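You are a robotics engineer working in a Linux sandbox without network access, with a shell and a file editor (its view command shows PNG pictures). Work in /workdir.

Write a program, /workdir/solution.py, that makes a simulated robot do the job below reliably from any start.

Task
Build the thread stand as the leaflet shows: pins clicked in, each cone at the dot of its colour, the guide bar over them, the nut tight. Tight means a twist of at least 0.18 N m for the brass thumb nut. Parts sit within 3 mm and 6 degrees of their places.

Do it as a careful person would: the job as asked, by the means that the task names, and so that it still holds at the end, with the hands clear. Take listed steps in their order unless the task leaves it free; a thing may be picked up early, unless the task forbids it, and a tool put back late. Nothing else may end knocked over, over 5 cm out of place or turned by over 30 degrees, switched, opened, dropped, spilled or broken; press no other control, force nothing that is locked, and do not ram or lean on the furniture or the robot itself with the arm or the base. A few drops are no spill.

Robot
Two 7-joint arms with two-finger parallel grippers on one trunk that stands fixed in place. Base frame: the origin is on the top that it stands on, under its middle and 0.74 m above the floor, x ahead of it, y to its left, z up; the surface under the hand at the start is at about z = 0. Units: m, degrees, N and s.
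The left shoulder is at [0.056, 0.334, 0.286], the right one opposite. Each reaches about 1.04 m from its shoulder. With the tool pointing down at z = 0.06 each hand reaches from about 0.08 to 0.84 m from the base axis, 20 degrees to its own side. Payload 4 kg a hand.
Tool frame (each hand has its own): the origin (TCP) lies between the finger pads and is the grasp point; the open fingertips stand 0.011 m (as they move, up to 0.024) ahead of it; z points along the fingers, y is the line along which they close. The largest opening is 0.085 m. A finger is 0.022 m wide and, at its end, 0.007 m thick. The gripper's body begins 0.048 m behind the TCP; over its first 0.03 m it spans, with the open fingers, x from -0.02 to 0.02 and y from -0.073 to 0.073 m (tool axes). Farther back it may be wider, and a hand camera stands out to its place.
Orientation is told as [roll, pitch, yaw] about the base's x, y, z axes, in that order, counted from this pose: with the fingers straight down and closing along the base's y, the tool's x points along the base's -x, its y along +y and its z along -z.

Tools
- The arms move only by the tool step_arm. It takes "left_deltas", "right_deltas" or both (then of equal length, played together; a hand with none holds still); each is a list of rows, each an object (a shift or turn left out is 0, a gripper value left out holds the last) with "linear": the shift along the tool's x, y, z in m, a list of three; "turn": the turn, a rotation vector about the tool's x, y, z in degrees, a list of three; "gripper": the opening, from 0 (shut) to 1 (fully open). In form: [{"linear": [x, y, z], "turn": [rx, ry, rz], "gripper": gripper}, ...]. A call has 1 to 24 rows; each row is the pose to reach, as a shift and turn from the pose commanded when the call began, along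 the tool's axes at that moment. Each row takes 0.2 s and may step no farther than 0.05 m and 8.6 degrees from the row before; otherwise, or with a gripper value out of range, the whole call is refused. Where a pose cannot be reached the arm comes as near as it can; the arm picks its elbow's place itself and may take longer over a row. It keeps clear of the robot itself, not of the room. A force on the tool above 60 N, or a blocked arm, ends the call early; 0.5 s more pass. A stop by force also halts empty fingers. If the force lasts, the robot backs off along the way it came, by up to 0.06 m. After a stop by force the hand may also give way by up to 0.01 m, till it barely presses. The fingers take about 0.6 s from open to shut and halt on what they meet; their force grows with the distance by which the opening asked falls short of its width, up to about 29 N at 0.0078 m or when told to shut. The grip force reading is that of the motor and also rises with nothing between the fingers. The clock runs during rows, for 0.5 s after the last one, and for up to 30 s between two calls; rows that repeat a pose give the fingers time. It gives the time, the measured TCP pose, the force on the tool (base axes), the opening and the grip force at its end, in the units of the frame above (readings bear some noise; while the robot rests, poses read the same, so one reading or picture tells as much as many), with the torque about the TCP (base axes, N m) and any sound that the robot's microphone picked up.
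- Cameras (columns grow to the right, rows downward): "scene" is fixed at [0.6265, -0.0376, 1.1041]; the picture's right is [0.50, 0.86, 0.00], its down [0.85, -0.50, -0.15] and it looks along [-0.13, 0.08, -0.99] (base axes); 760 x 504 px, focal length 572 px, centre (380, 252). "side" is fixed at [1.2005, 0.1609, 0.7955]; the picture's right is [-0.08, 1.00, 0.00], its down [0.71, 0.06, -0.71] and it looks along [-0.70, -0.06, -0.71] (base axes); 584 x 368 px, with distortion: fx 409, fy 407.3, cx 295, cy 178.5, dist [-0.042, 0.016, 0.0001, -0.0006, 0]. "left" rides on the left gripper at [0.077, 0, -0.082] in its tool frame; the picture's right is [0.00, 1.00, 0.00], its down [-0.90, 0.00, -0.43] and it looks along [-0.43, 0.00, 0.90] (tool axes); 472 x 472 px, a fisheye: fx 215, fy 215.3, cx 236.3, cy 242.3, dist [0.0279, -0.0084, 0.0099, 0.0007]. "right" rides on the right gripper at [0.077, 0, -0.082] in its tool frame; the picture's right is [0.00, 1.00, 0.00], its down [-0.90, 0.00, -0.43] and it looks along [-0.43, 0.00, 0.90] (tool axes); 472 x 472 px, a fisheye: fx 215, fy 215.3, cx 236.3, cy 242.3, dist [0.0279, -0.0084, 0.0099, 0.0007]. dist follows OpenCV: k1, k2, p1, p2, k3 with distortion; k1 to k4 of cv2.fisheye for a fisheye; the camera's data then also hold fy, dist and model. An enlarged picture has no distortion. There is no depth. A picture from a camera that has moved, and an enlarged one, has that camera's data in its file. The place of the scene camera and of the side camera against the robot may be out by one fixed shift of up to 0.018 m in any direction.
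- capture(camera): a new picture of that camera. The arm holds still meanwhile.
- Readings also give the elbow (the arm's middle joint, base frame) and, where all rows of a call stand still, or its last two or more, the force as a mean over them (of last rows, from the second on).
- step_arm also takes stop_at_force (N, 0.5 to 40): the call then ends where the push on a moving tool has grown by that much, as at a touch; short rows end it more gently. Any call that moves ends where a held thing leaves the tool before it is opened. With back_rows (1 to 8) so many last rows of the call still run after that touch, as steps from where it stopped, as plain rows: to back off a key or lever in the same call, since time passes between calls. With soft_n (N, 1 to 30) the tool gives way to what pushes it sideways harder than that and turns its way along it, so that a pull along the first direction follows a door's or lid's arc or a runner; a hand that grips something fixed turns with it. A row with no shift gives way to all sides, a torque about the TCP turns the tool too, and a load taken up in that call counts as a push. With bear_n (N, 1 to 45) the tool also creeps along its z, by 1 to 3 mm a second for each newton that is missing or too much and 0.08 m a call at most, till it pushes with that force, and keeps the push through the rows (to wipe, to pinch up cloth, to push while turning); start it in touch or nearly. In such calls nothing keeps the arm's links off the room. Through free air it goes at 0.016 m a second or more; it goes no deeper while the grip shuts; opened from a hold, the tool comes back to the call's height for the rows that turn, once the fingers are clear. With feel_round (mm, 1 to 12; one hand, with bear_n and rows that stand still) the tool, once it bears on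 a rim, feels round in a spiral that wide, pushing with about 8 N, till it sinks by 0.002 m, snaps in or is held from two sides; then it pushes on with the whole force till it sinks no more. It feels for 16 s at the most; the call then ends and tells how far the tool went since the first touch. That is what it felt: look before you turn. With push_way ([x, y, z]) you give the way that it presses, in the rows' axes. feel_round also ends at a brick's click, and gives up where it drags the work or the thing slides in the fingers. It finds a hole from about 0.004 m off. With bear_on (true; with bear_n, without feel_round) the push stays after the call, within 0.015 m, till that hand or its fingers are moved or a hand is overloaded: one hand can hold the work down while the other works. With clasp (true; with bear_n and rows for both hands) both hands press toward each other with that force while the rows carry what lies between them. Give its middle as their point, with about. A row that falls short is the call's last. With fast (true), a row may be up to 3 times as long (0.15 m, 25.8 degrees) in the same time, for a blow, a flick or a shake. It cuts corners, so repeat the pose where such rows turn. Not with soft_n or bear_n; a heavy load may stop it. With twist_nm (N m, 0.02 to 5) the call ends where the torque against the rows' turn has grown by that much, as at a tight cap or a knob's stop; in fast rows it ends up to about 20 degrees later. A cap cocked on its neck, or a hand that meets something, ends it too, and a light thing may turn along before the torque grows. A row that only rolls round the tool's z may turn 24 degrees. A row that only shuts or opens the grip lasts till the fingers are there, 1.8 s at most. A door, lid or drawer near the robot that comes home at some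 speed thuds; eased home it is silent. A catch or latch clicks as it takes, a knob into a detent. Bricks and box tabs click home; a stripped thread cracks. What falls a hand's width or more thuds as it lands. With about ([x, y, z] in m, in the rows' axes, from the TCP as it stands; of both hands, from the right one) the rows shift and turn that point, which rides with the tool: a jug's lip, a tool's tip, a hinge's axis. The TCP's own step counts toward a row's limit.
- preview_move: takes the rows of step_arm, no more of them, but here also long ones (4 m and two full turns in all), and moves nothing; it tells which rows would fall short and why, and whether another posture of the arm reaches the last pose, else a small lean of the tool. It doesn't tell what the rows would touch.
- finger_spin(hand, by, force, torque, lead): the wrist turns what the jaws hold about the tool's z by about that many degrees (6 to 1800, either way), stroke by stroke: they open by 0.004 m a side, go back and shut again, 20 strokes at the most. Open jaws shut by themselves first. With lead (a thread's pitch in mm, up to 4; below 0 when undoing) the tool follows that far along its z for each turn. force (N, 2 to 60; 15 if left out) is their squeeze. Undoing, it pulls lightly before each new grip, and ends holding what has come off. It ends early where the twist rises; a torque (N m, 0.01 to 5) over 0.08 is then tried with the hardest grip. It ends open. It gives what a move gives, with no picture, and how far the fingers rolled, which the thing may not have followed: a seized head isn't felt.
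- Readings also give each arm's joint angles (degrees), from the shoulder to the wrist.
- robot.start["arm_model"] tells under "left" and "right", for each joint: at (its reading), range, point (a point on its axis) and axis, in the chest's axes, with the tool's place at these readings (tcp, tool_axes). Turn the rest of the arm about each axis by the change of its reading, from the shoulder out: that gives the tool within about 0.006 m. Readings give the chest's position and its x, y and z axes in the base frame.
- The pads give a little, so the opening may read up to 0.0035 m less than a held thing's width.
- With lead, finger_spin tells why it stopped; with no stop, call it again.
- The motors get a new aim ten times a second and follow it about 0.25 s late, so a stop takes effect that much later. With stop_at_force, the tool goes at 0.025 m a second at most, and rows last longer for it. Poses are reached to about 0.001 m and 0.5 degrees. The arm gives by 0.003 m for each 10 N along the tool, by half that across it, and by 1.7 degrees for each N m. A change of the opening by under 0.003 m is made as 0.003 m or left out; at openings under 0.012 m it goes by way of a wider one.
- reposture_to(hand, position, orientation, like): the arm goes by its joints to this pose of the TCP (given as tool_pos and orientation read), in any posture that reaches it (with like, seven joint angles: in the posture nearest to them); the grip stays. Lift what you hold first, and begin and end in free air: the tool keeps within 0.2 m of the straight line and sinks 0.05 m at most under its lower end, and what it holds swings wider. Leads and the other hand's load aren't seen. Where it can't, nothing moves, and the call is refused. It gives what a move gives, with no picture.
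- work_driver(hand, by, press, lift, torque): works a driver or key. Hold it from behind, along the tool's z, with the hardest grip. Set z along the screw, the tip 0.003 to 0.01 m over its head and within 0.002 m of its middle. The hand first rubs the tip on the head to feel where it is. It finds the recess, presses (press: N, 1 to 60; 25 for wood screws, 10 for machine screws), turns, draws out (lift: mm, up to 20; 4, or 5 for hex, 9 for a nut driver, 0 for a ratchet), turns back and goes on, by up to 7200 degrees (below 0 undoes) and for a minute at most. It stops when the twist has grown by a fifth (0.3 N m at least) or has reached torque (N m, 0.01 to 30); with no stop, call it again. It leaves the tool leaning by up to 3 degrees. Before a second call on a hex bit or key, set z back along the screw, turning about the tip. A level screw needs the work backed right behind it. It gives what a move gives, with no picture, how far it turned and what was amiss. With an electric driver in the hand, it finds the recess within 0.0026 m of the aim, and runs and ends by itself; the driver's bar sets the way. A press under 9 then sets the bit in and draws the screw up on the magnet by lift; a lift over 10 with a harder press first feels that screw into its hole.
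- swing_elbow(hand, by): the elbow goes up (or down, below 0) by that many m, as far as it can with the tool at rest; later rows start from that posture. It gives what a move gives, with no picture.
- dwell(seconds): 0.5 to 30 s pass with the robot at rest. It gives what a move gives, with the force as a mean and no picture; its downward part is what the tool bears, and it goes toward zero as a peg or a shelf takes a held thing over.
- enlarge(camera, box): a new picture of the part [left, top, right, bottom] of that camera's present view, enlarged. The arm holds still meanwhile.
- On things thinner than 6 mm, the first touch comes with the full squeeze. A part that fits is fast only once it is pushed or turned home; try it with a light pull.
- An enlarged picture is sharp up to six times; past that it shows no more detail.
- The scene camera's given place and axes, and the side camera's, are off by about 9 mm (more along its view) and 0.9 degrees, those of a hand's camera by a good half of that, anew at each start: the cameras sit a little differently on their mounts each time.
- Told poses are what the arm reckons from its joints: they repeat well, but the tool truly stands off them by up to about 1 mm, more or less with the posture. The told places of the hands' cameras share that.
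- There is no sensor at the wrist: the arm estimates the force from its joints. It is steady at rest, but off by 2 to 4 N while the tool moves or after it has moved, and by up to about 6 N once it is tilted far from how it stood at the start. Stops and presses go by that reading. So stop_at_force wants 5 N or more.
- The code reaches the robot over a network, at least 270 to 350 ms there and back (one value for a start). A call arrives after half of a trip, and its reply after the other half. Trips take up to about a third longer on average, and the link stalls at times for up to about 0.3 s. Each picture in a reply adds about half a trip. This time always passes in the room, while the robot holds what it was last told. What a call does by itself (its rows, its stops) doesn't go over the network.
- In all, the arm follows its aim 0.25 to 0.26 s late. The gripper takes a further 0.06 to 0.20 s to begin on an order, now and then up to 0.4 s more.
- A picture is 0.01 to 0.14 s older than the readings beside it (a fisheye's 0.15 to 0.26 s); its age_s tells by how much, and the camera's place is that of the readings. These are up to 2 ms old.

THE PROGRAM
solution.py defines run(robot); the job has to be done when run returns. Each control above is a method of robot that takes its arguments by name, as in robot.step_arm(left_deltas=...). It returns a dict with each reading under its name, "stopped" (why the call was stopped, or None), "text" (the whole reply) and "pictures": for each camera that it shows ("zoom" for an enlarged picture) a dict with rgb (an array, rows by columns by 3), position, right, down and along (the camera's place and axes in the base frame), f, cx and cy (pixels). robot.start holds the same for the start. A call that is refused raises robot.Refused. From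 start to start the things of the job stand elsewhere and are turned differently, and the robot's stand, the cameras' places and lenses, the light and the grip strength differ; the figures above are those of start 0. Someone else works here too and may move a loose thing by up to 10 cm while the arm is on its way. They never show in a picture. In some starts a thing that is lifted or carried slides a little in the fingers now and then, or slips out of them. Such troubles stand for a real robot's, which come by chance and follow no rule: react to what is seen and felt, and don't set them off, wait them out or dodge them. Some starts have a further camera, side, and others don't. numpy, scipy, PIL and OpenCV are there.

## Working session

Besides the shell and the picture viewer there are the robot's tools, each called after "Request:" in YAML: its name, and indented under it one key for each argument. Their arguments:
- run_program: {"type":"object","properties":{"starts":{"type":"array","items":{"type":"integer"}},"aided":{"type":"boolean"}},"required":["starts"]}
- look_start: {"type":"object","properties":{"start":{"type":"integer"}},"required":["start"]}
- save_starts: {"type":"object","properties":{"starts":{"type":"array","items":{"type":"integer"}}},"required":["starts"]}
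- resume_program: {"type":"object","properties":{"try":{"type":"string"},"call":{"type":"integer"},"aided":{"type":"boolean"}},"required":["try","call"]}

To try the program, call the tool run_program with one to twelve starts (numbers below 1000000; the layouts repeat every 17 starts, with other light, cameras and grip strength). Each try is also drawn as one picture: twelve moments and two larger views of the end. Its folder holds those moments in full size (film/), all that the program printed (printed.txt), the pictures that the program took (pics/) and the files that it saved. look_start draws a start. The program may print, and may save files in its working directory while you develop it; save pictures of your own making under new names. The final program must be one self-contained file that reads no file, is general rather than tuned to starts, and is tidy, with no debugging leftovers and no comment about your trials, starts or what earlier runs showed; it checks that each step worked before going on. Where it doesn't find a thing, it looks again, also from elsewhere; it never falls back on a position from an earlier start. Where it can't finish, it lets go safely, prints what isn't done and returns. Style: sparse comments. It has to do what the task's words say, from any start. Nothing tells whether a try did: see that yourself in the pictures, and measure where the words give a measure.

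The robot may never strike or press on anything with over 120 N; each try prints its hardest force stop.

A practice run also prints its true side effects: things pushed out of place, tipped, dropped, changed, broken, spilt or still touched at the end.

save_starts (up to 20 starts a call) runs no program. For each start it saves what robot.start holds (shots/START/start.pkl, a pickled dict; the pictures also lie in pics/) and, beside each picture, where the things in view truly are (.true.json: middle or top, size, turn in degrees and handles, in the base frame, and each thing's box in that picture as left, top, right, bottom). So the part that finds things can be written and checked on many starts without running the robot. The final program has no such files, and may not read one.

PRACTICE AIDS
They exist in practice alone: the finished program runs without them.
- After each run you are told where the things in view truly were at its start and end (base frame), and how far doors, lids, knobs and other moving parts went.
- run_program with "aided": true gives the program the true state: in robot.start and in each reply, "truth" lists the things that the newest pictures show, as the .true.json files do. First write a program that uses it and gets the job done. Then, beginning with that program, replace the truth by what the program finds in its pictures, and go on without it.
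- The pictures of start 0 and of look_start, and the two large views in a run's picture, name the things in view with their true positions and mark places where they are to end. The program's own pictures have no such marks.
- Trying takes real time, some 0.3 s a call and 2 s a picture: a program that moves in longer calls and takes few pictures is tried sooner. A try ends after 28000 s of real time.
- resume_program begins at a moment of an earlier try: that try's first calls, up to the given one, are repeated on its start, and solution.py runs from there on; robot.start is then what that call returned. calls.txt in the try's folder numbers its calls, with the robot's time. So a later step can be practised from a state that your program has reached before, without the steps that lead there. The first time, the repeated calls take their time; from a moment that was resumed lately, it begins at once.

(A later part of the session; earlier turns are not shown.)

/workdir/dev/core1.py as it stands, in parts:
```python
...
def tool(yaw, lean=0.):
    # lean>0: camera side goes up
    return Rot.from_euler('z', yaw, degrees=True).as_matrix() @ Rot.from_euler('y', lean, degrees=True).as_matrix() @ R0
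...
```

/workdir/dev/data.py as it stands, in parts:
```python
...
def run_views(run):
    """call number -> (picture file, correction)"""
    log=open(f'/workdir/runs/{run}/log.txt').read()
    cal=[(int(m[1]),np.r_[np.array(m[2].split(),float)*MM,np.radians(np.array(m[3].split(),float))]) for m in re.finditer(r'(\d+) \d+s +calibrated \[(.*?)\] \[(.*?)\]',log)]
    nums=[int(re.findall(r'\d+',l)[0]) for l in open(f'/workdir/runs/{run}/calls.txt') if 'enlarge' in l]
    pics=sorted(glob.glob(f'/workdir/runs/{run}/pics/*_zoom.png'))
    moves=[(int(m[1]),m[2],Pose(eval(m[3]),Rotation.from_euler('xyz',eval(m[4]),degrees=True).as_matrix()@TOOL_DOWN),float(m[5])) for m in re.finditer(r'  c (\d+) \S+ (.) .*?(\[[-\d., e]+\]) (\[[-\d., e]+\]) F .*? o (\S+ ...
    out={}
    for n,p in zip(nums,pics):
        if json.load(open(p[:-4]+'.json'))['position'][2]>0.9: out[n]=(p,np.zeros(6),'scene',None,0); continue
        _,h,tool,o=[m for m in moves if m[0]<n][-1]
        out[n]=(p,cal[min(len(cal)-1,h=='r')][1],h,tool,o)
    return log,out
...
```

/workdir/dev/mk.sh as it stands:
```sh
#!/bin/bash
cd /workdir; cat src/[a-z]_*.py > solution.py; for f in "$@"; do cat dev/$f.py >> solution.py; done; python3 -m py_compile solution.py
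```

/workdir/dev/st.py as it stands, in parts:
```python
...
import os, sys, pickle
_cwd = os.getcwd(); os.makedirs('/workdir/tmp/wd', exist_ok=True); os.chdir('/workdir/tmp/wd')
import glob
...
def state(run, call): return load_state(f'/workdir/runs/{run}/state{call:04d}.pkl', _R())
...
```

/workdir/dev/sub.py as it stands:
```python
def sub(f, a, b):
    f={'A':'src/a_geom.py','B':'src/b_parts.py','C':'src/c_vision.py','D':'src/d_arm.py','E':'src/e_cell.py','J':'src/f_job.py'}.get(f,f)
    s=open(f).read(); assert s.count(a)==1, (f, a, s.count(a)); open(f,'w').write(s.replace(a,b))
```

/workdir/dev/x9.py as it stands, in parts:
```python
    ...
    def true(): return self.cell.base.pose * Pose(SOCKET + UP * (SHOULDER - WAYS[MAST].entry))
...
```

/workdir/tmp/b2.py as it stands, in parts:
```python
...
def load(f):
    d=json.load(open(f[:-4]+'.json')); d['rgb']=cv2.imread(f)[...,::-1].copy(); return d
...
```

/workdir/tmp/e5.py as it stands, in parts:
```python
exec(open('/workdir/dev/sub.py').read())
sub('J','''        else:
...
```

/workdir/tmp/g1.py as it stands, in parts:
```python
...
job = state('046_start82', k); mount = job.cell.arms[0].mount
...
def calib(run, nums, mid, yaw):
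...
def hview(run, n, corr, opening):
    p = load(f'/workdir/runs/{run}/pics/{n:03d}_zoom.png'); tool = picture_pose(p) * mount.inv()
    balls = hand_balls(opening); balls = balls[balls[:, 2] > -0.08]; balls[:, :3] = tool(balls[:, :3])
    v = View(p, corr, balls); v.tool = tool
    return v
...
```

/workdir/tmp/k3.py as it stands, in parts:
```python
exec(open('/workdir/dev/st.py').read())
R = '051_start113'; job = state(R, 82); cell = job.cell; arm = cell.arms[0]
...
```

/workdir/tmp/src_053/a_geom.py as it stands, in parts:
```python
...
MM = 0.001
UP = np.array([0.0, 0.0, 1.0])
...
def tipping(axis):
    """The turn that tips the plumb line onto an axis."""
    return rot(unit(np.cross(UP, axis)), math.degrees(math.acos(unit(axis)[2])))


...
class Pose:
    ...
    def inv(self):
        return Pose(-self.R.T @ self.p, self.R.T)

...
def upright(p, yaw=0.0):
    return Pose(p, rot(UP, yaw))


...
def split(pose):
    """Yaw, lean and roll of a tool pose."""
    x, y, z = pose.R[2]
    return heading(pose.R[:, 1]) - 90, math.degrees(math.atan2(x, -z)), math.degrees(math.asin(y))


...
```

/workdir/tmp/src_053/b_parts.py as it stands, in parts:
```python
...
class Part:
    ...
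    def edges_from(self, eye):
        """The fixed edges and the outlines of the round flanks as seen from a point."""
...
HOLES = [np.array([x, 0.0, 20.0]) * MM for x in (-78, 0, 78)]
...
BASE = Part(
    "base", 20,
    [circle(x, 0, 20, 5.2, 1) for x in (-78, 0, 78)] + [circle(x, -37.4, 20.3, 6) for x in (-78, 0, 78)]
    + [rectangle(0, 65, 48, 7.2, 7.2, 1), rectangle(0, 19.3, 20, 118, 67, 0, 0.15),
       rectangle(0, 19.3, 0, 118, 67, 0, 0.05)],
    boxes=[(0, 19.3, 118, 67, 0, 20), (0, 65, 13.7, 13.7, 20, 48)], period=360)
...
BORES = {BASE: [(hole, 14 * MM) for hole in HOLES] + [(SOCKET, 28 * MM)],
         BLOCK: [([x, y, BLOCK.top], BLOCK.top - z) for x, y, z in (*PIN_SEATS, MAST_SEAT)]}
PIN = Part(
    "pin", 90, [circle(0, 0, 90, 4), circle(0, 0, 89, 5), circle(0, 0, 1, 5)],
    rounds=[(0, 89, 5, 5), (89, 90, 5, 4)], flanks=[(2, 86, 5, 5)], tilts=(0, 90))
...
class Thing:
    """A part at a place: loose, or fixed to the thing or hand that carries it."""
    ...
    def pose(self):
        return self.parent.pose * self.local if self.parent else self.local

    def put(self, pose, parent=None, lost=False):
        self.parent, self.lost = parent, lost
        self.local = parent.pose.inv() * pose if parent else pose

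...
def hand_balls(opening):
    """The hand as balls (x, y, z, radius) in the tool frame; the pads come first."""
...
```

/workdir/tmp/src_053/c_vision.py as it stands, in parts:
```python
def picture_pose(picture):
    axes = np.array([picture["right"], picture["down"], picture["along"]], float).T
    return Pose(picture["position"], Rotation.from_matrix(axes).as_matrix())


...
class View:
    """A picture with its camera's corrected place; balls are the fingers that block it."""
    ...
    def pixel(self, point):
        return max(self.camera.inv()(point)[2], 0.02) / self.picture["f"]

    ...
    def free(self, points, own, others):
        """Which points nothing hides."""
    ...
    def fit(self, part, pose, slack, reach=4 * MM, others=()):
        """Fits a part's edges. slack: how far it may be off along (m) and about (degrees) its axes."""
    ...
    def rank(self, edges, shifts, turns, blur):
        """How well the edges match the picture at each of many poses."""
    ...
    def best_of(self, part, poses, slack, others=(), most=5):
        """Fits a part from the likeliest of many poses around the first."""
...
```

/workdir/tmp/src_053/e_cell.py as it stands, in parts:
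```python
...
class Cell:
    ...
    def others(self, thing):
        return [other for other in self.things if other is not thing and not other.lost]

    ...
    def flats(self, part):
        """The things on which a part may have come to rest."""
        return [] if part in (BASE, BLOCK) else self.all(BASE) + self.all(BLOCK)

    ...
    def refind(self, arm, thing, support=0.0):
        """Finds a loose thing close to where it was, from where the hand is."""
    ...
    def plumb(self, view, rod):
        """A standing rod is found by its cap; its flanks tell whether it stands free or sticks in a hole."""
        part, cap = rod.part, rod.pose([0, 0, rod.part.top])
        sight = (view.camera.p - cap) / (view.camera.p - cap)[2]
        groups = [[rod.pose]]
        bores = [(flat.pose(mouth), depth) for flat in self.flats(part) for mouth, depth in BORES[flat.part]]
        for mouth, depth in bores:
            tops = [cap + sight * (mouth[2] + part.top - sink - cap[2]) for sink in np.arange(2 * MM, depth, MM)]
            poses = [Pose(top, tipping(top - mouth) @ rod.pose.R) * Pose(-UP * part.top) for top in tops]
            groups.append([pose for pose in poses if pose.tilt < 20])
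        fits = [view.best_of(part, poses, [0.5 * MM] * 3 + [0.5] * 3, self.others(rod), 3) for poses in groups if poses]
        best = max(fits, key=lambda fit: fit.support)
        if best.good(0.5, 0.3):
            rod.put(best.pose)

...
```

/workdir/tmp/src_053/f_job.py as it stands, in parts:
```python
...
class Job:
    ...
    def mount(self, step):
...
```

```bash
cd /workdir && cat > tmp/h120b.py <<'EOF'
exec(open('/workdir/tmp/g1.py').read())
run='053_start120'
corr, base = calib(run, [15,18,20,25,30,33,35,38], (0.389,0.134), 84)
cell = job.cell
B = Thing(BASE, base)
seat = upright(base(HOLES[0] - UP*14*MM), base.yaw)
pin = Thing(PIN, seat)
cell.things = [B, pin]
class A:
    def look(self, *a): return self.v
a = A()
_bo = View.best_of
def bo(self, part, poses, slack, others=(), most=5):
    f = _bo(self, part, poses, slack, others, most)
    print('    group', len(poses), f'sup {f.support:.2f} seen {f.seen:.2f} foot', ((f.pose.p-seat.p)/MM).round(1), 'top', ((f.pose([0,0,PIN.top])-seat([0,0,PIN.top]))/MM).round(1))
    return f
View.best_of = bo
for n, m in ((89,None),(92,95),(100,103),(108,111),(116,119)):
    a.v = hview(run, n, corr, 0.032)
    ok = cell.refind(a, pin)
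    print(n, ok, 'foot', ((pin.pose.p-seat.p)/MM).round(1), 'top', ((pin.pose([0,0,PIN.top])-seat([0,0,PIN.top]))/MM).round(1))
    if m:
        f = hview(run, m, corr, 0.032).fit(PIN, pin.pose, [MM, MM, 0.4 * MM, 0.5, 0.5, 1], 2*MM, [B])
        print('  between', f.support, f.seen)
EOF
python tmp/h120b.py; grep -n "BORES" src/*.py; grep -n "^PIN\b\|^PIN =" -A12 src/b_parts.py
```

```text
8 corr [ 0.3  -1.91 -0.34] [0.28 0.17 0.17] base [407.   132.42   0.19] 84.27819037643553
    group 1 sup 0.30 seen 0.88 foot [-3.2 -6.2 13.8] top [-3.2 -6.3 13.8]
    group 12 sup 0.55 seen 0.87 foot [-0.1  0.1 12.1] top [-3.  -5.4 11.9]
89 True foot [-0.1  0.1 12.1] top [-3.  -5.4 11.9]
    group 1 sup 0.28 seen 0.88 foot [-3.2 -6.4 13.8] top [-3.1 -6.6 13.8]
    group 12 sup 0.48 seen 0.72 foot [-0.1  0.1  9.1] top [-2.9 -4.   9. ]
92 True foot [-3.2 -6.4 13.8] top [-3.2 -6.4 13.8]
  between 0.1038528640048579 0.8904142050337286
    group 1 sup 0.30 seen 0.89 foot [ 2.1 -5.3 13.8] top [ 2.2 -5.3 13.8]
    group 12 sup 0.50 seen 0.71 foot [0.  0.3 6. ] top [-0.3 -1.4  6. ]
100 True foot [ 2.  -5.4 13.8] top [ 2.  -5.4 13.8]
  between 0.1504816413343601 0.8706501233436001
    group 1 sup 0.33 seen 0.89 foot [ 6.  -0.7 13.8] top [ 6.1 -0.6 13.8]
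    group 12 sup 0.45 seen 0.72 foot [-0.1  0.1 11.1] top [ 4.7 -0.  11. ]
108 True foot [ 6.  -0.6 13.8] top [ 6.  -0.6 13.8]
  between 0.2113690155325029 0.900189951519755
    group 1 sup 0.29 seen 0.88 foot [ 5.8  4.9 13.8] top [ 5.7  4.7 13.8]
    group 12 sup 0.58 seen 0.88 foot [-0.5 -0.1 12.4] top [ 4.5  4.9 12.1]
116 True foot [-0.5 -0.1 12.4] top [ 4.5  4.9 12.1]
  between 0.36624085734938033 0.8980276473951898
src/b_parts.py:99:BORES = {BASE: [(hole, 14 * MM) for hole in HOLES] + [(SOCKET, 28 * MM)],
src/e_cell.py:303:        bores = [(flat.pose(mouth), depth) for flat in self.flats(part) for mouth, depth in BORES[flat.part]]
101:PIN = Part(
102-    "pin", 90, [circle(0, 0, 90, 4), circle(0, 0, 89, 5), circle(0, 0, 1, 5)],
103-    rounds=[(0, 89, 5, 5), (89, 90, 5, 4)], flanks=[(2, 86, 5, 5)], tilts=(0, 90))
104-HOLDER = Part(
105-    "cone holder", 50,
106-    [circle(0, 0, 50, 5.3, 1), circle(0, 0, 50, 12, 0, 0.3), circle(0, 0, 4.3, 19.6, 0, 0.3),
107-     circle(0, 0, 4.3, 26, 0, 0.6), circle(0, 0, -0.4, 26, 0, 0.6)],
108-    rounds=[(0, 4, 26, 26), (4, 46, 19.5, 14.3), (46, 50, 14.3, 12)], flanks=[(14, 44, 18.3, 14.55)],
109-    tilts=(0, 105.6))
110-CONE = Part(
111-    "cone", 105,
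112-    [circle(0, 0, 105, 8.1, 1), circle(0, 0, 104.4, 11, 0, 0.3), circle(0, 0, 90, 19.8, 0, 0.4),
113-     circle(0, 0, 10, 29, 0, 0.4)],
```

```bash
cd /workdir && cat >> tmp/h120b.py <<'EOF'
def bo2(self, part, poses, slack, others=(), most=5):
    if len(poses) > 1:
        edges = part.edges_from(poses[0].inv()(self.camera.p))
        edges = edges[self.free(poses[0](edges[:, :3]), Thing(part, poses[0]), others)]
        blur = max(1.0, 0.5 * MM / self.pixel(poses[0](part.middle)))
        print('  rank', self.rank(edges, np.array([p.p for p in poses]), np.array([p.R for p in poses]), blur).round(2))
        fs = [self.fit(part, p, slack, 1.5*MM, others) for p in poses]
        print('  sup ', np.round([f.support for f in fs], 2))
        print('  last start top', ((poses[-1]([0,0,PIN.top])-seat([0,0,PIN.top]))/MM).round(1), 'fit top', ((fs[-1].pose([0,0,PIN.top])-seat([0,0,PIN.top]))/MM).round(1))
    return _bo(self, part, poses, slack, others, most)
View.best_of = bo2
for n in (89,92,100,108,116):
    pin.put(seat)
    a.v = hview(run, n, corr, 0.032); print(n); cell.refind(a, pin)
EOF
python tmp/h120b.py | tail -22
```

```text
116 True foot [-0.5 -0.1 12.4] top [ 4.5  4.9 12.1]
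  between 0.36624085734938033 0.8980276473951898
89
  rank [0.25 0.26 0.27 0.27 0.27 0.26 0.25 0.23 0.23 0.22 0.21 0.21]
  sup  [0.55 0.5  0.5  0.49 0.5  0.42 0.39 0.41 0.58 0.78 0.87 0.87]
  last start top [-2.3  0.9  1. ] fit top [-2.6  1.7  1. ]
92
  rank [0.27 0.29 0.29 0.3  0.29 0.28 0.27 0.25 0.24 0.24 0.23 0.23]
  sup  [0.45 0.46 0.45 0.48 0.4  0.35 0.36 0.37 0.61 0.77 0.77 0.76]
  last start top [-2.3  0.8  1. ] fit top [-2.6  1.6  1. ]
100
  rank [0.3  0.31 0.32 0.32 0.31 0.3  0.29 0.29 0.28 0.27 0.27 0.26]
  sup  [0.42 0.45 0.43 0.42 0.42 0.44 0.51 0.74 0.78 0.8  0.8  0.8 ]
  last start top [-1.4  1.   1. ] fit top [-2.1  1.6  1.1]
108
  rank [0.26 0.27 0.28 0.29 0.3  0.29 0.28 0.27 0.25 0.24 0.23 0.23]
  sup  [0.49 0.45 0.41 0.42 0.44 0.38 0.38 0.42 0.41 0.72 0.73 0.75]
  last start top [-0.8  1.7  1. ] fit top [-1.7  1.7  1. ]
116
  rank [0.24 0.25 0.26 0.27 0.26 0.25 0.24 0.23 0.21 0.2  0.19 0.19]
  sup  [0.56 0.48 0.47 0.47 0.48 0.57 0.63 0.66 0.72 0.78 0.8  0.84]
  last start top [-0.9  1.9  1. ] fit top [-1.8  2.   1. ]
```

```bash
cd /workdir && python - <<'EOF'
import json, glob
f = sorted(glob.glob('shots/*/pics/*scene*.true.json'))[0]
d = json.load(open(f))
for t in (d if isinstance(d, list) else d.get('things', d)):
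    if 'leaflet' in str(t): print(t)
EOF
grep -n "class Kinematics" -A75 src/a_geom.py; grep -n "def hand_balls" -A30 src/*.py | cut -d- -f3- | head -50
```

```text
129:class Kinematics:
130-    """One arm's joints, for planning with the elbow up."""
131-
132-    def __init__(self, start, hand):
133-        model = start["arm_model"][hand]
134-        chest = Pose(start["chest position"], np.array(start["chest axes"]).T)
135-        self.at = np.array(model["at"], float)
136-        self.low, self.high = np.array(model["range"], float).T
137-        self.points = chest(model["point"])
138-        self.axes = unit(np.array(model["axis"], float) @ chest.R.T)
139-        self.tool = chest * Pose(model["tcp"], Rotation.from_matrix(np.array(model["tool_axes"]).T).as_matrix())
140-        self.shoulder = np.array([*self.points[0, :2], self.points[1, 2]])
141-        self.upper = np.linalg.norm(self.points[3] - self.points[1])
142-        self.fore = np.linalg.norm(self.points[5] - self.points[3])
143-        self.hand = np.linalg.norm(self.tool.p - self.points[5])
144-        self.home = np.array([0.0, 30.0, 0.0, 80.0, 0.0, 70.0, 0.0])
145-
146-    def forward(self, q):
147-        R, t = np.eye(3), np.zeros(3)
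148-        points, axes = np.empty((7, 3)), np.empty((7, 3))
149-        for i in range(7):
150-            points[i], axes[i] = R @ self.points[i] + t, R @ self.axes[i]
151-            turn = rot(axes[i], q[i] - self.at[i])
152-            R, t = turn @ R, turn @ (t - points[i]) + points[i]
153-        return Pose(t, R) * self.tool, points, axes
154-
155-    def forearms(self, poses):
156-        """Points along the forearm for each tool pose."""
157-        wrists = np.array([pose.p - pose.R[:, 2] * self.hand for pose in poses])
158-        way = unit(wrists - self.shoulder)
159-        reach = np.linalg.norm(wrists - self.shoulder, axis=1, keepdims=True)
160-        along = (self.upper ** 2 - self.fore ** 2 + reach ** 2) / (2 * reach)
161-        rise = np.sqrt(np.maximum(self.upper ** 2 - along ** 2, 0))
162-        elbows = self.shoulder + way * along + unit(UP - way * way[:, 2:]) * rise
163-        return np.stack([wrists + (elbows - wrists) * share for share in (0.15, 0.3, 0.5)], 1)
164-
165-    def solve(self, pose):
166-        """Joint angles with the elbow up, or None where the pose is out of reach."""
167-        to_wrist = pose.p - pose.R[:, 2] * self.hand - self.shoulder
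168-        reach = np.linalg.norm(to_wrist)
169-        if not abs(self.upper - self.fore) + 0.02 < reach < self.upper + self.fore - 0.004:
170-            return None
171-        q = self.home.copy()
172-        _, points, axes = self.forward(q)
173-        q[0] = wrap(heading(to_wrist) - heading(np.cross(axes[1], UP))) * np.sign(axes[0, 2])
174-        elbow = math.acos((reach ** 2 - self.upper ** 2 - self.fore ** 2) / (2 * self.upper * self.fore))
175-        q[1] = math.degrees(math.acos(to_wrist[2] / reach) - math.asin(self.fore * math.sin(elbow) / reach))
176-        q[3] = math.degrees(elbow)
177-        _, points, axes = self.forward(q)
178-        fore, z = unit(points[5] - points[3]), pose.R[:, 2]
179-        q[5] = math.degrees(math.acos(np.clip(fore @ z, -1, 1)))
180-        q[4] = self._angle(axes[4], self.forward(q)[0].R[:, 2], z)
181-        now, _, axes = self.forward(q)
182-        q[6] = self._angle(axes[6], now.R[:, 0], pose.R[:, 0])
183-        return q
184-
185-    @staticmethod
186-    def _angle(axis, a, b):
187-        return math.degrees(math.atan2(axis @ np.cross(a, b), a @ b - (a @ axis) * (b @ axis)))
188-
189-    def margin(self, q):
190-        """Degrees to the nearest joint limit or stretched elbow."""
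191-        if q is None:
192-            return -99.0
193-        return min((q - self.low).min(), (self.high - q).min(), q[3] - 15, q[5] - 5, 100 - abs(q[4]))
src/b_parts.py:193:def hand_balls(opening):
    """The hand as balls (x, y, z, radius) in the tool frame; the pads come first."""
    y, tip = opening / 2 / MM, fingertip(opening) / MM
    pads = [(x, y + 3.7, tip - z, 3.7) for x in (-7.5, 0, 7.5) for z in (3.5, 11, 18.5, 26, 33.5)]
    side = [(x, y + 9, tip - z, 5.5) for x in (-6, 6) for z in (11, 20, 29)]
    for t in np.linspace(0, 1, 5):
        side += [(x, y + 22 + (38 - y) * t, (tip - 43) * (1 - t) - 82 * t, 9.5) for x in (-6, 6)]
        side += [(x, y + 10 + (3 - y) * t, (tip - 43) * (1 - t) - 76 * t, 9) for x in (-11, 11)]
    side += [(0, 14, -65, 20), (0, 34, -76, 18), (0, 14, -100, 27), (-41, 7, -88, 14), (-41, 7, -103, 14),
             (62, 32, -146, 18), (62, 10, -146, 18)]
    middle = [(0, 0, -z, r) for z, r in ((120, 39), (150, 39), (185, 40), (225, 44), (270, 48), (310, 50))]
    middle += [(73, 0, -95, 17), (87, 0, -92, 17), (50, 0, -110, 12)]
    mirror = np.array([1, -1, 1, 1])
    return np.vstack([pads, pads * mirror, side, side * mirror, middle]) * MM
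```

```bash
cd /workdir && python - <<'EOF'
import cv2, numpy as np, glob
fs = sorted(glob.glob('runs/053_start124/film/*.png'))
ims=[cv2.resize(cv2.imread(f)[0:220,300:600],None,fx=1.6,fy=1.6,interpolation=cv2.INTER_CUBIC) for f in fs]
for im,f in zip(ims,fs): cv2.putText(im,f.split('/')[-1],(3,345),0,0.6,(0,255,255),2)
cv2.imwrite('tmp/l124.png',np.vstack([np.hstack(ims[i:i+3]) for i in range(0,12,3)]))
EOF
```

```text
(no output)
```

View /workdir/tmp/l124.png

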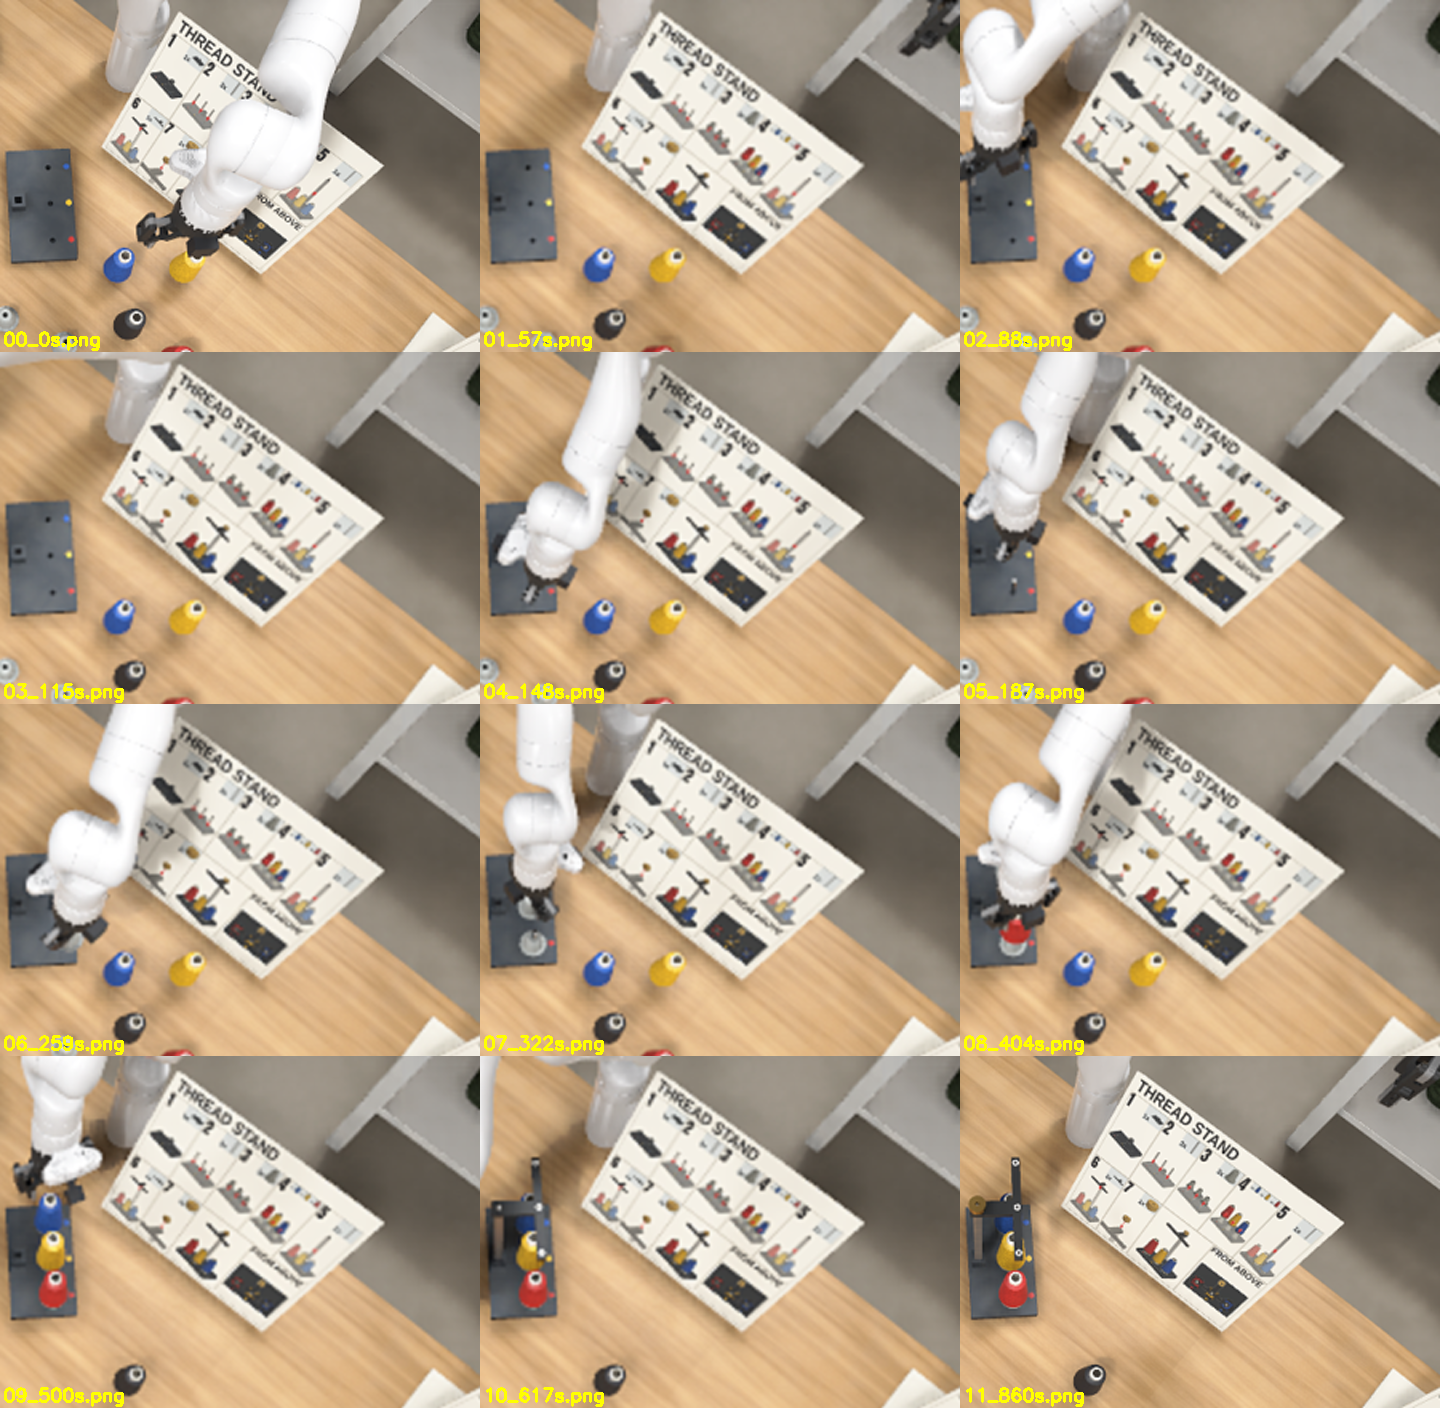

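```bash
cd /workdir && python - <<'EOF'
exec(open('dev/sub.py').read())
sub('E', '''        groups = [[rod.pose]]
        bores = [(flat.pose(mouth), depth) for flat in self.flats(part) for mouth, depth in BORES[flat.part]]
        for mouth, depth in bores:
            tops = [cap + sight * (mouth[2] + part.top - sink - cap[2]) for sink in np.arange(2 * MM, depth, MM)]
            poses = [Pose(top, tipping(top - mouth) @ rod.pose.R) * Pose(-UP * part.top) for top in tops]
            groups.append([pose for pose in poses if pose.tilt < 20])
        fits = [view.best_of(part, poses, [0.5 * MM] * 3 + [0.5] * 3, self.others(rod), 3) for poses in groups if poses]
''', '''        poses = [rod.pose]
        bores = [(flat.pose(mouth), depth) for flat in self.flats(part) for mouth, depth in BORES[flat.part]]
        for mouth, depth in bores:
            tops = [cap + sight * (mouth[2] + part.top - sink - cap[2]) for sink in np.arange(depth, MM, -2 * MM)]
            poses += [Pose(top, tipping(top - mouth) @ rod.pose.R) * Pose(-UP * part.top) for top in tops]
        slack = [0.5 * MM] * 3 + [0.5] * 3
        fits = [view.fit(part, pose, slack, 1.5 * MM, self.others(rod)) for pose in poses if pose.tilt < 20]
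''')
EOF
sed -n 99,100p src/b_parts.py; sed -i '/^def bo2/,$d' tmp/h120b.py; time python tmp/h120b.py; grep -l "plumb" runs/*/log.txt 2>/dev/null | head -20; cat dev/debug.py | head -80
```

```text
BORES = {BASE: [(hole, 14 * MM) for hole in HOLES] + [(SOCKET, 28 * MM)],
         BLOCK: [([x, y, BLOCK.top], BLOCK.top - z) for x, y, z in (*PIN_SEATS, MAST_SEAT)]}
8 corr [ 0.3  -1.91 -0.34] [0.28 0.17 0.17] base [407.   132.42   0.19] 84.27819037643553
89 True foot [0.1 0.2 2. ] top [-2.6  1.2  2. ]
92 True foot [0.1 0.2 2. ] top [-2.7  1.   2. ]
  between 0.7589654618982639 0.7176493828038559
100 True foot [ 0.2 -0.   0.2] top [-2.4  2.   0.2]
  between 0.8665066001678658 0.710031751494568
108 True foot [ 0.1 -0.1  0.2] top [-2.1  1.9  0.1]
  between 0.8835261410061144 0.7197815698617349
116 False foot [ 0.1 -0.1  0.2] top [-2.1  1.9  0.1]
  between 0.7177149221113666 0.7186534483268676
runs/040_start72/log.txt
runs/041_start76/log.txt


# ---- development only ----
import json, time, traceback, sys, functools
np.set_printoptions(precision=2, suppress=True, linewidth=200)
LOG = open('log.txt', 'w', buffering=1)
CALLS = [0]; CELL = [None]; DEPTH = [0]
def note(*what):
    print(CALLS[0], f"{CELL[0].reply['time_s']:.0f}s" if CELL[0] else '', *[round(float(w), 3) if isinstance(w, float) else w for w in what], file=LOG)
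_call = Cell.call
TRUTH = {}
def call(self, name, **k):
    CALLS[0] += 1; CELL[0] = self
    r = _call(self, name, **k)
    if 'left_tool_pos' in r:
        h = k.get('hand') or ('left' if 'left_deltas' in k else 'right')
        ex = [l.replace('the force on the tool changed by as much as was asked', 'FORCE')[:130].split('; the commanded')[0] for l in r['text'].split('\n') if not l.startswith(('time_s', 'left_', 'right_', 'chest', 'truth')) and 'joints allow' not in l]
        print('  c', CALLS[0], name[:9], h[0], len(k.get(h + '_deltas', [])), {a: b for a, b in k.items() if 'deltas' not in a and a not in ('hand', 'like', 'position', 'orientation', 'push_way')} or '',
              r[h + '_tool_pos'], r[h + '_orientation'], 'F', r[h + '_contact_force'], 'Tz', r[h + '_ft_torque'][2], 'o', r[h + '_opening'], round(r[h + '_finger_force']),
              'q', *[round(q) for q in r[h + '_joint angles']], ex or '', file=LOG)
    return r
Cell.call = call
def show(view, things, name, others=()):
    im = np.ascontiguousarray(view.picture['rgb'][..., ::-1]).copy()
    for part, pose in things:
        e = part.edges_from(pose.inv()(view.camera.p)); P = pose(e[:, :3]); fr = view.free(P, Thing(part, pose), others)
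        for u in view.project(P[fr]): cv2.circle(im, (int((u[0] - .5) * 16), int((u[1] - .5) * 16)), 9, (0, 255, 0), -1, cv2.LINE_AA, 4)
    cv2.imwrite(f'v{CALLS[0]:03d}_{name}.jpg', im)
def _vision(name):
    f = getattr(View, name)
    def g(self, part, first, *a, **k):
        DEPTH[0] += 1
        try: r = f(self, part, first, *a, **k)
        finally: DEPTH[0] -= 1
        if not DEPTH[0]:
            who = sys._getframe(1).f_code.co_name
            if who in ('<genexpr>', 'support'): who = 'gen'
            fits = r if isinstance(r, list) else [r]
            was = first[0] if isinstance(first, list) else first
            for x in fits[:1 if who != 'spot' else 4]:
                d = (x.pose.p - was.p) / MM if isinstance(was, Pose) else x.pose.p / MM if who == 'spot' else (x.pose.p - np.array(was)) / MM
                note('   ', who, name, part.name, d, turn_of(x.pose.R @ was.R.T) if isinstance(was, Pose) else round(x.pose.yaw, 1), 'sup', round(x.support, 2), 'seen', round(x.seen, 2))
            if not fits: note('   ', who, name, part.name, 'nothing')
            if who != 'gen': show(self, [(part, x.pose) for x in fits[:1]], who + '_' + name[:3] + '_' + part.name[:4])
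        return r
    setattr(View, name, g)
for _n in ('fit', 'best_of'): _vision(_n)
_match = Cell.match
def match(self, view, part, guess, *a, **k):
    DEPTH[0] += 1
    try: r = _match(self, view, part, guess, *a, **k)
    finally: DEPTH[0] -= 1
    who = sys._getframe(1).f_code.co_name
    for x in r[:1 if who != 'spot' else 4]:
        note('   ', who, part.name, x.pose.p / MM if who == 'spot' else (x.pose.p - guess.p) / MM, 'tilt', round(x.pose.tilt), 'dz', round((x.seen_at.p[2] - x.pose.p[2]) / MM, 1), 'sup', round(float(x.support), 2), 'seen', round(float(x.seen), 2), x.colour or '')
    if not r: note('   ', who, part.name, 'lying' if guess.lying else '', 'nothing')
    if who != 'spot' or (view.tool and r): show(view, [(part, x.pose) for x in r[:1 if who != 'spot' else 4]], who + '_' + part.name[:4] + 'L' * guess.lying)
    return r
Cell.match = match
def _step(cls, name):
    f = getattr(cls, name)
    def g(self, *a, **k):
        what = [str(x) if isinstance(x, Step) else str(x) if isinstance(x, Thing) else x.hand if isinstance(x, Arm) else '' for x in a]
        if name in ('mount', 'seek', 'shove', 'click', 'recover', 'calibrate', 'put_down', 'leave'): note('==' if name == 'mount' else '->', name, *what)
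        try: r = f(self, *a, **k)
        except Trouble as t:
            if not getattr(t, 'told', 0): note('!! TROUBLE in', name, t); t.told = 1
            raise
        if name == 'plan' and not r[0]: note('  no plan')
        elif name == 'plan': note('  plan', r[0].hand, np.round(split(a[0].thing.pose * r[1])), 'hold', np.round(split(r[1])), r[1].p / MM, a[0].thing.pose.p / MM)
        if name == 'gauge' and r > 0.003: note('  SLID', r / MM)
        if name == 'twist': note('  twist', r)
        if name == 'seen_in_seat' and a[0].thing.part is BAR:
            true = self.cell.base.pose * Pose(SOCKET + UP * (SHOULDER - WAYS[MAST].entry))
            note('  errors', (true.inv()(a[0].thing.pose(BAR.middle / 2)) - BAR.middle / 2) / MM, wrap(a[0].thing.pose.yaw - true.yaw))
        if name == 'seen_in_seat' and a[0].thing.part is NUT: note('  nut height', (a[0].thing.pose.p[2] - a[0].seat.p[2]) / MM)
        if name == 'seen_in_seat' and not r: note('  UNSEEN')
        if name == 'enter': note('  entered', (a[0].thing.pose.p - a[0].seat.p) / MM, round(a[0].thing.pose.tilt, 1), 'F', self.arm.reading('contact_force'))
        if name == 'calibrate': note('  calibrated', a[0].correction[:3] / MM, np.degrees(a[0].correction[3:]), self.base.pose.p / MM, self.base.pose.yaw, set(self.dot_votes))
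        if name in ('survey', 'seek'):
real	0m6.980s
user	0m8.397s
sys	0m0.392s
```

```bash
cd /workdir && for r in 040_start72 041_start76; do grep -n -B3 -A6 "plumb" runs/$r/log.txt | cut -c1-170 | head -30; ls runs/$r/state*.pkl | tr '\n' ' ' | sed 's#runs/[^/]*/state##g' | cut -c1-400; echo; done; sed -n 80,130p dev/debug.py; sed -n 300,335p src/c_vision.py
```

```text
14-73 175s   plan left [-200.  -12.    0.] hold [-200.  -12.    0.] [ 0.  0. 68.] [336.94 189.75  20.  ]
15-  c 74 step_arm l 13  [0.3361, 0.1896, 0.1673] [-0.1, -12.1, 160.2] F [0.6, -0.7, 0.4] Tz 0.07 o 0.0317 0 q 42 20 22 113 -9 60 4 
16-75 184s     refind pin [ 3.89 -0.41  0.  ] tilt 0 dz -0.1 sup 0.8 seen 1.0 
17:75 184s     plumb best_of pin [-0.03 -0.04  0.01] [ 0.03 -0.04 -0.  ] sup 0.42 seen 0.89
18:75 184s     plumb best_of pin [ 0.21  0.05 -1.7 ] [-0.72 -1.55  0.15] sup 0.86 seen 0.88
19-75 184s   plan right [ -1.  -7. -11.] hold [0. 0. 0.] [ 0.  0. 68.] [347.66 173.92  18.15]
20-  c 76 step_arm l 10  [0.3361, 0.1899, 0.4199] [0.1, -0.2, 160.3] F [0.8, -0.1, -1.5] Tz -0.01 o 0.0317 0 q 46 -1 19 87 0 94 -7 
21-  c 77 reposture l 0  [0.2893, 0.6582, 0.4397] [0.0, -0.1, -125.1] F [1.1, -0.4, -0.9] Tz 0.14 o 0.0317 0 q -54 12 2 68 0 100 1 
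22-77 194s -> calibrate right
23-  c 78 step_arm r 23  [0.344, 0.1605, 0.2905] [-0.2, 0.0, -120.3] F [-2.0, 1.7, 0.7] Tz 0.04 o 0.0851 0 q 39 45 -52 56 34 92 -20 
24-  c 79 swing_elb r 0 {'by': 0.3} [0.3439, 0.1605, 0.2903] [-0.3, 0.1, -120.3] F [-0.9, 1.8, 0.6] Tz -0.07 o 0.0851 0 q 55 38 -10 57 6 86 -4 ['right hand out of reach, 
--
54-  c 102 swing_elb r 0 {'by': 0.3} [0.3394, 0.1867, 0.165] [-11.1, -6.4, 0.7] F [-0.3, 0.9, 0.8] Tz -0.13 o 0.032 0 q 63 51 -9 56 17 82 107 ['right hand out of reach, a
55-  c 103 step_arm r 1  [0.3398, 0.1862, 0.1639] [-11.1, -6.9, 0.7] F [-1.0, 0.9, 0.2] Tz -0.13 o 0.032 0 q 63 51 -9 56 17 82 107 
56-104 251s     refind pin [-14.27  17.72   1.85] tilt 0 dz -0.1 sup 0.8 seen 1.0 
57:104 251s     plumb best_of pin [-0.03  0.02 -0.01] [ 0.02 -0.05 -0.  ] sup 0.35 seen 0.89
58:104 251s     plumb best_of pin [ 0.42 -0.37 -3.31] [ 0.21  0.91 -0.04] sup 0.93 seen 0.76
59-  c 105 step_arm r 2  [0.3313, 0.1998, 0.1459] [-11.0, -7.3, 1.1] F [-0.4, 1.0, 1.1] Tz 0.03 o 0.032 0 q 65 53 -9 55 18 81 106 
60-  c 106 step_arm r 13 {'stop_at_force': 10} [0.34, 0.1862, 0.0828] [-11.1, -7.3, 1.1] F [-0.5, 1.7, 2.4] Tz -0.13 o 0.032 0 q 63 55 -9 62 19 72 104 
61-107 257s     fetch fit pin [ 0.36  0.26 -0.12] [ 0.01  0.05 -0.01] sup 0.94 seen 0.78
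62-  c 108 step_arm r 2  [0.3401, 0.1865, 0.0834] [-11.1, -7.3, 1.6] F [-1.2, 0.7, 2.1] Tz -0.05 o 0.0099 41 q 63 55 -9 62 19 72 104 
63-  c 109 step_arm r 3  [0.3399, 0.1863, 0.1131] [-11.0, -7.3, 1.6] F [0.2, 1.6, 0.4] Tz -0.2 o 0.0099 41 q 63 53 -9 61 19 75 105 
64-  c 110 step_arm r 13  [0.3551, 0.1629, 0.1278] [-0.1, -0.3, -55.9] F [0.3, 0.4, -1.0] Tz 0.08 o 0.0099 41 q 58 45 -1 73 1 62 64 
0069.pkl 0124.pkl 0157.pkl 0183.pkl 0205.pkl 0227.pkl 0249.pkl 0270.pkl 0294.pkl 0318.pkl 0342.pkl 

13-68 169s   plan left [-260.  -12.    0.] hold [-260.  -12.    0.] [ 0.  0. 68.] [341.89  79.19  20.  ]
14-  c 69 step_arm l 9  [0.3421, 0.0797, 0.1678] [-0.1, -12.2, 99.8] F [0.2, -0.9, -0.3] Tz -0.02 o 0.0325 0 q 61 26 20 103 -1 62 38 
15-70 181s     refind pin [1.01 1.14 0.  ] tilt 0 dz 0.5 sup 0.89 seen 0.88 
16:70 181s     plumb best_of pin [-0.09 -0.28 -0.06] [-0.22  0.08  0.  ] sup 0.91 seen 0.88
17:70 181s     plumb best_of pin [ 0.25  0.14 -3.11] [-1.3  -0.31 -0.06] sup 0.55 seen 0.73
18-  c 71 step_arm l 1  [0.343, 0.0807, 0.1522] [-0.1, -11.9, 100.2] F [0.5, 0.1, -1.0] Tz -0.02 o 0.0325 0 q 61 28 21 104 -2 59 39 
19-  c 72 step_arm l 13 {'stop_at_force': 10} [0.3431, 0.0805, 0.088] [-0.1, -11.8, 100.2] F [0.5, -1.1, 0.7] Tz 0.07 o 0.0325 0 q 60 34 19 108 -4 48 40 
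20-73 186s     fetch fit pin [ 0.12 -0.02  0.  ] [ 0.01 -0.03  0.  ] sup 0.87 seen 0.22
21-  c 74 step_arm l 2  [0.343, 0.0804, 0.0884] [-0.1, -11.8, 100.2] F [0.3, -1.5, 0.7] Tz 0.07 o 0.01 28 q 60 34 19 108 -4 48 40 
22-  c 75 step_arm l 3  [0.3425, 0.0804, 0.1185] [-0.1, -11.7, 100.2] F [0.1, -1.0, -2.2] Tz -0.23 o 0.01 28 q 60 31 19 107 -3 53 39 
23-  c 76 step_arm l 5  [0.3488, 0.1028, 0.1298] [0.0, -11.9, 94.8] F [-0.5, -0.7, -1.8] Tz -0.2 o 0.01 28 q 59 28 20 109 -1 53 46 
0065.pkl 0090.pkl 0117.pkl 0141.pkl 0163.pkl 0187.pkl 0195.pkl 0225.pkl 0244.pkl 0267.pkl 0290.pkl 0311.pkl 

        if name in ('survey', 'seek'):
            for t in (self.things if name == 'survey' else a[:1]): note('  at', t, t.pose.p / MM, round(t.pose.yaw), 'tilt', round(t.pose.tilt))
        return r
    setattr(cls, name, g)
for _n in ('mount', 'run_down', 'shove', 'plan', 'fetch', 'bring', 'enter', 'click', 'tighten', 'inspect', 'withdraw', 'recover', 'build', 'put_down', 'leave', 'gauge', 'twist', 'seen_in_seat', 'seat_part'):
    if hasattr(Job, _n): _step(Job, _n)
for _n in ('survey', 'seek', 'calibrate'): _step(Cell, _n)

import pickle, types, io, os
_m = types.ModuleType(__name__); _m.__dict__.update(globals()); 
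PARTS = {k: v for k, v in globals().items() if isinstance(v, Part)}
CLASSES = {k: v for k, v in globals().items() if isinstance(v, type) and v.__module__ == __name__}
class _P(pickle.Pickler):
    def persistent_id(self, o):
        if isinstance(o, Part): return ('part', next(k for k, v in PARTS.items() if v is o))
        if isinstance(o, type) and o.__module__ == __name__: return ('class', o.__name__)
        if o is CELL[0].robot: return ('robot', 0)
        if isinstance(o, Way) and o in WAYS.values(): return ('way', next(k for k, v in PARTS.items() if WAYS.get(v) is o))
def save_state(job):
    with open(f'state{CALLS[0]:04d}.pkl', 'wb') as f: _P(f).dump(job)
def load_state(path, robot):
    class U(pickle.Unpickler):
        def persistent_load(self, p): return robot if p[0] == 'robot' else PARTS[p[1]] if p[0] == 'part' else WAYS[PARTS[p[1]]] if p[0] == 'way' else CLASSES[p[1]]
    job = U(open(path, 'rb')).load(); CELL[0] = job.cell; CALLS[0] = int(path[-8:-4]); return job
def _saving(name):
    f = getattr(Job, name)
    def g(self, *a, **k):
        try: save_state(self)
        except Exception as e: note('state not saved', repr(e))
        return f(self, *a, **k)
    setattr(Job, name, g)
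_saving('mount'); _saving('recover')
_play = Arm.play
PATHS = open('paths.jsonl', 'w', buffering=1)
def play(self, poses, opening=None, **k):
    print(json.dumps([CALLS[0] + 1, self.hand, max(self.opening, opening or 0), self.reading('elbow').tolist(), [[*p.p.round(4), *turn_of(p.R).round(2)] for p in poses]]), file=PATHS)
    return _play(self, poses, opening, **k)
Arm.play = play
        return view.colour(pose, shape(*sizes))

    if pose.upended:
        return looks_right(view, part, pose * OVER)
    if pose.lying:
        return True
    if part in CAPS:
        face = shade(circle, 0, 0, part.top / MM, 1 if part is PIN else 6)
        light, grey = (45, 0.68) if view.pixel(pose([0, 0, part.top])) < 0.5 * MM else (100, 0.78)
        return face.min() > max(light, grey * face.max())
    if part is BASE:
        return len(set(dot_colours(view, pose)) - {"black"}) >= 2
    if part is BLOCK:
        r, g, b = shade(rectangle, 0, 0, 26, 90, 25) / (shade(rectangle, 0, 0, 0, 125, 60) + 1)
        return r > 0.8 * b and 0.2 < g < (1.1 if view.tool else 0.85)
    if part is BAR:
        stem, eyelets = shade(rectangle, 0, -30, 10, 6, 15), [shade(circle, x, -65, 10, 3.8) for x in (-78, 0, 78)]
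        crossbar = shade(rectangle, 0, -65, 10, 65, 3)
        alike = np.ptp(stem / (crossbar + 1)) < 0.3 * stem.sum() / crossbar.sum()
        return alike and min(map(sum, eyelets)) > 1.2 * stem.sum()
    if part is NUT:
        face = shade(circle, 0, 0, 15, 9)
        return shade(circle, 0, 0, 15, 1.2).sum() < 0.7 * face.sum() and face[0] >= face[2]
    if part is HOLDER:
        return shade(circle, 0, 0, 50, 2.5).sum() < 0.7 * shade(circle, 0, 0, 50, 8.5).sum()
    return True
```

```bash
cd /workdir && cat > tmp/h_pl.py <<'EOF'
exec(open('/workdir/dev/st.py').read())
os.chdir('/workdir/tmp/wd'); DEPTH[0] = 1
for run, st, call, guess, want in (('040_start72', 69, 75, (336.94,189.75,20), 'foot ~ z 18.2 in hole'), ('041_start76', 65, 70, (341.89,79.19,20), 'free z 20')):
    job = state(run, st); cell = job.cell; arm = cell.arms[0]
    import glob
    pics = sorted(glob.glob(f'/workdir/runs/{run}/pics/*_zoom.png'))
    pin = job.steps[0].thing; arm.held = None
    for f in pics:
        p = load(f); tool = picture_pose(p) * arm.mount.inv()
        if np.linalg.norm(tool.p[:2] - np.array(guess[:2]) * MM) < 0.003 and abs(tool.p[2] - 0.1675) < 0.002:
            balls = hand_balls(0.032); balls = balls[balls[:, 2] > -0.08]; balls[:, :3] = tool(balls[:, :3])
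            v = View(p, arm.correction, balls); v.tool = tool
            pin.put(upright(np.array(guess) * MM, 0))
            arm.look = lambda *a: v
            t = time.time(); ok = cell.refind(arm, pin)
            print(run, f[-12:], ok, (pin.pose.p / MM).round(1), round(pin.pose.tilt, 1), want, round(time.time() - t, 2))
            break
EOF
python tmp/h_pl.py
```

```text
040_start72 098_zoom.png True [347.7 173.9  18.1] 12.8 foot ~ z 18.2 in hole 0.34
041_start76 090_zoom.png True [342.8  80.1  19.9] 0.2 free z 20 0.31
```

```bash
cd /workdir && dev/mk.sh debug && echo ok
```

```text
ok
```

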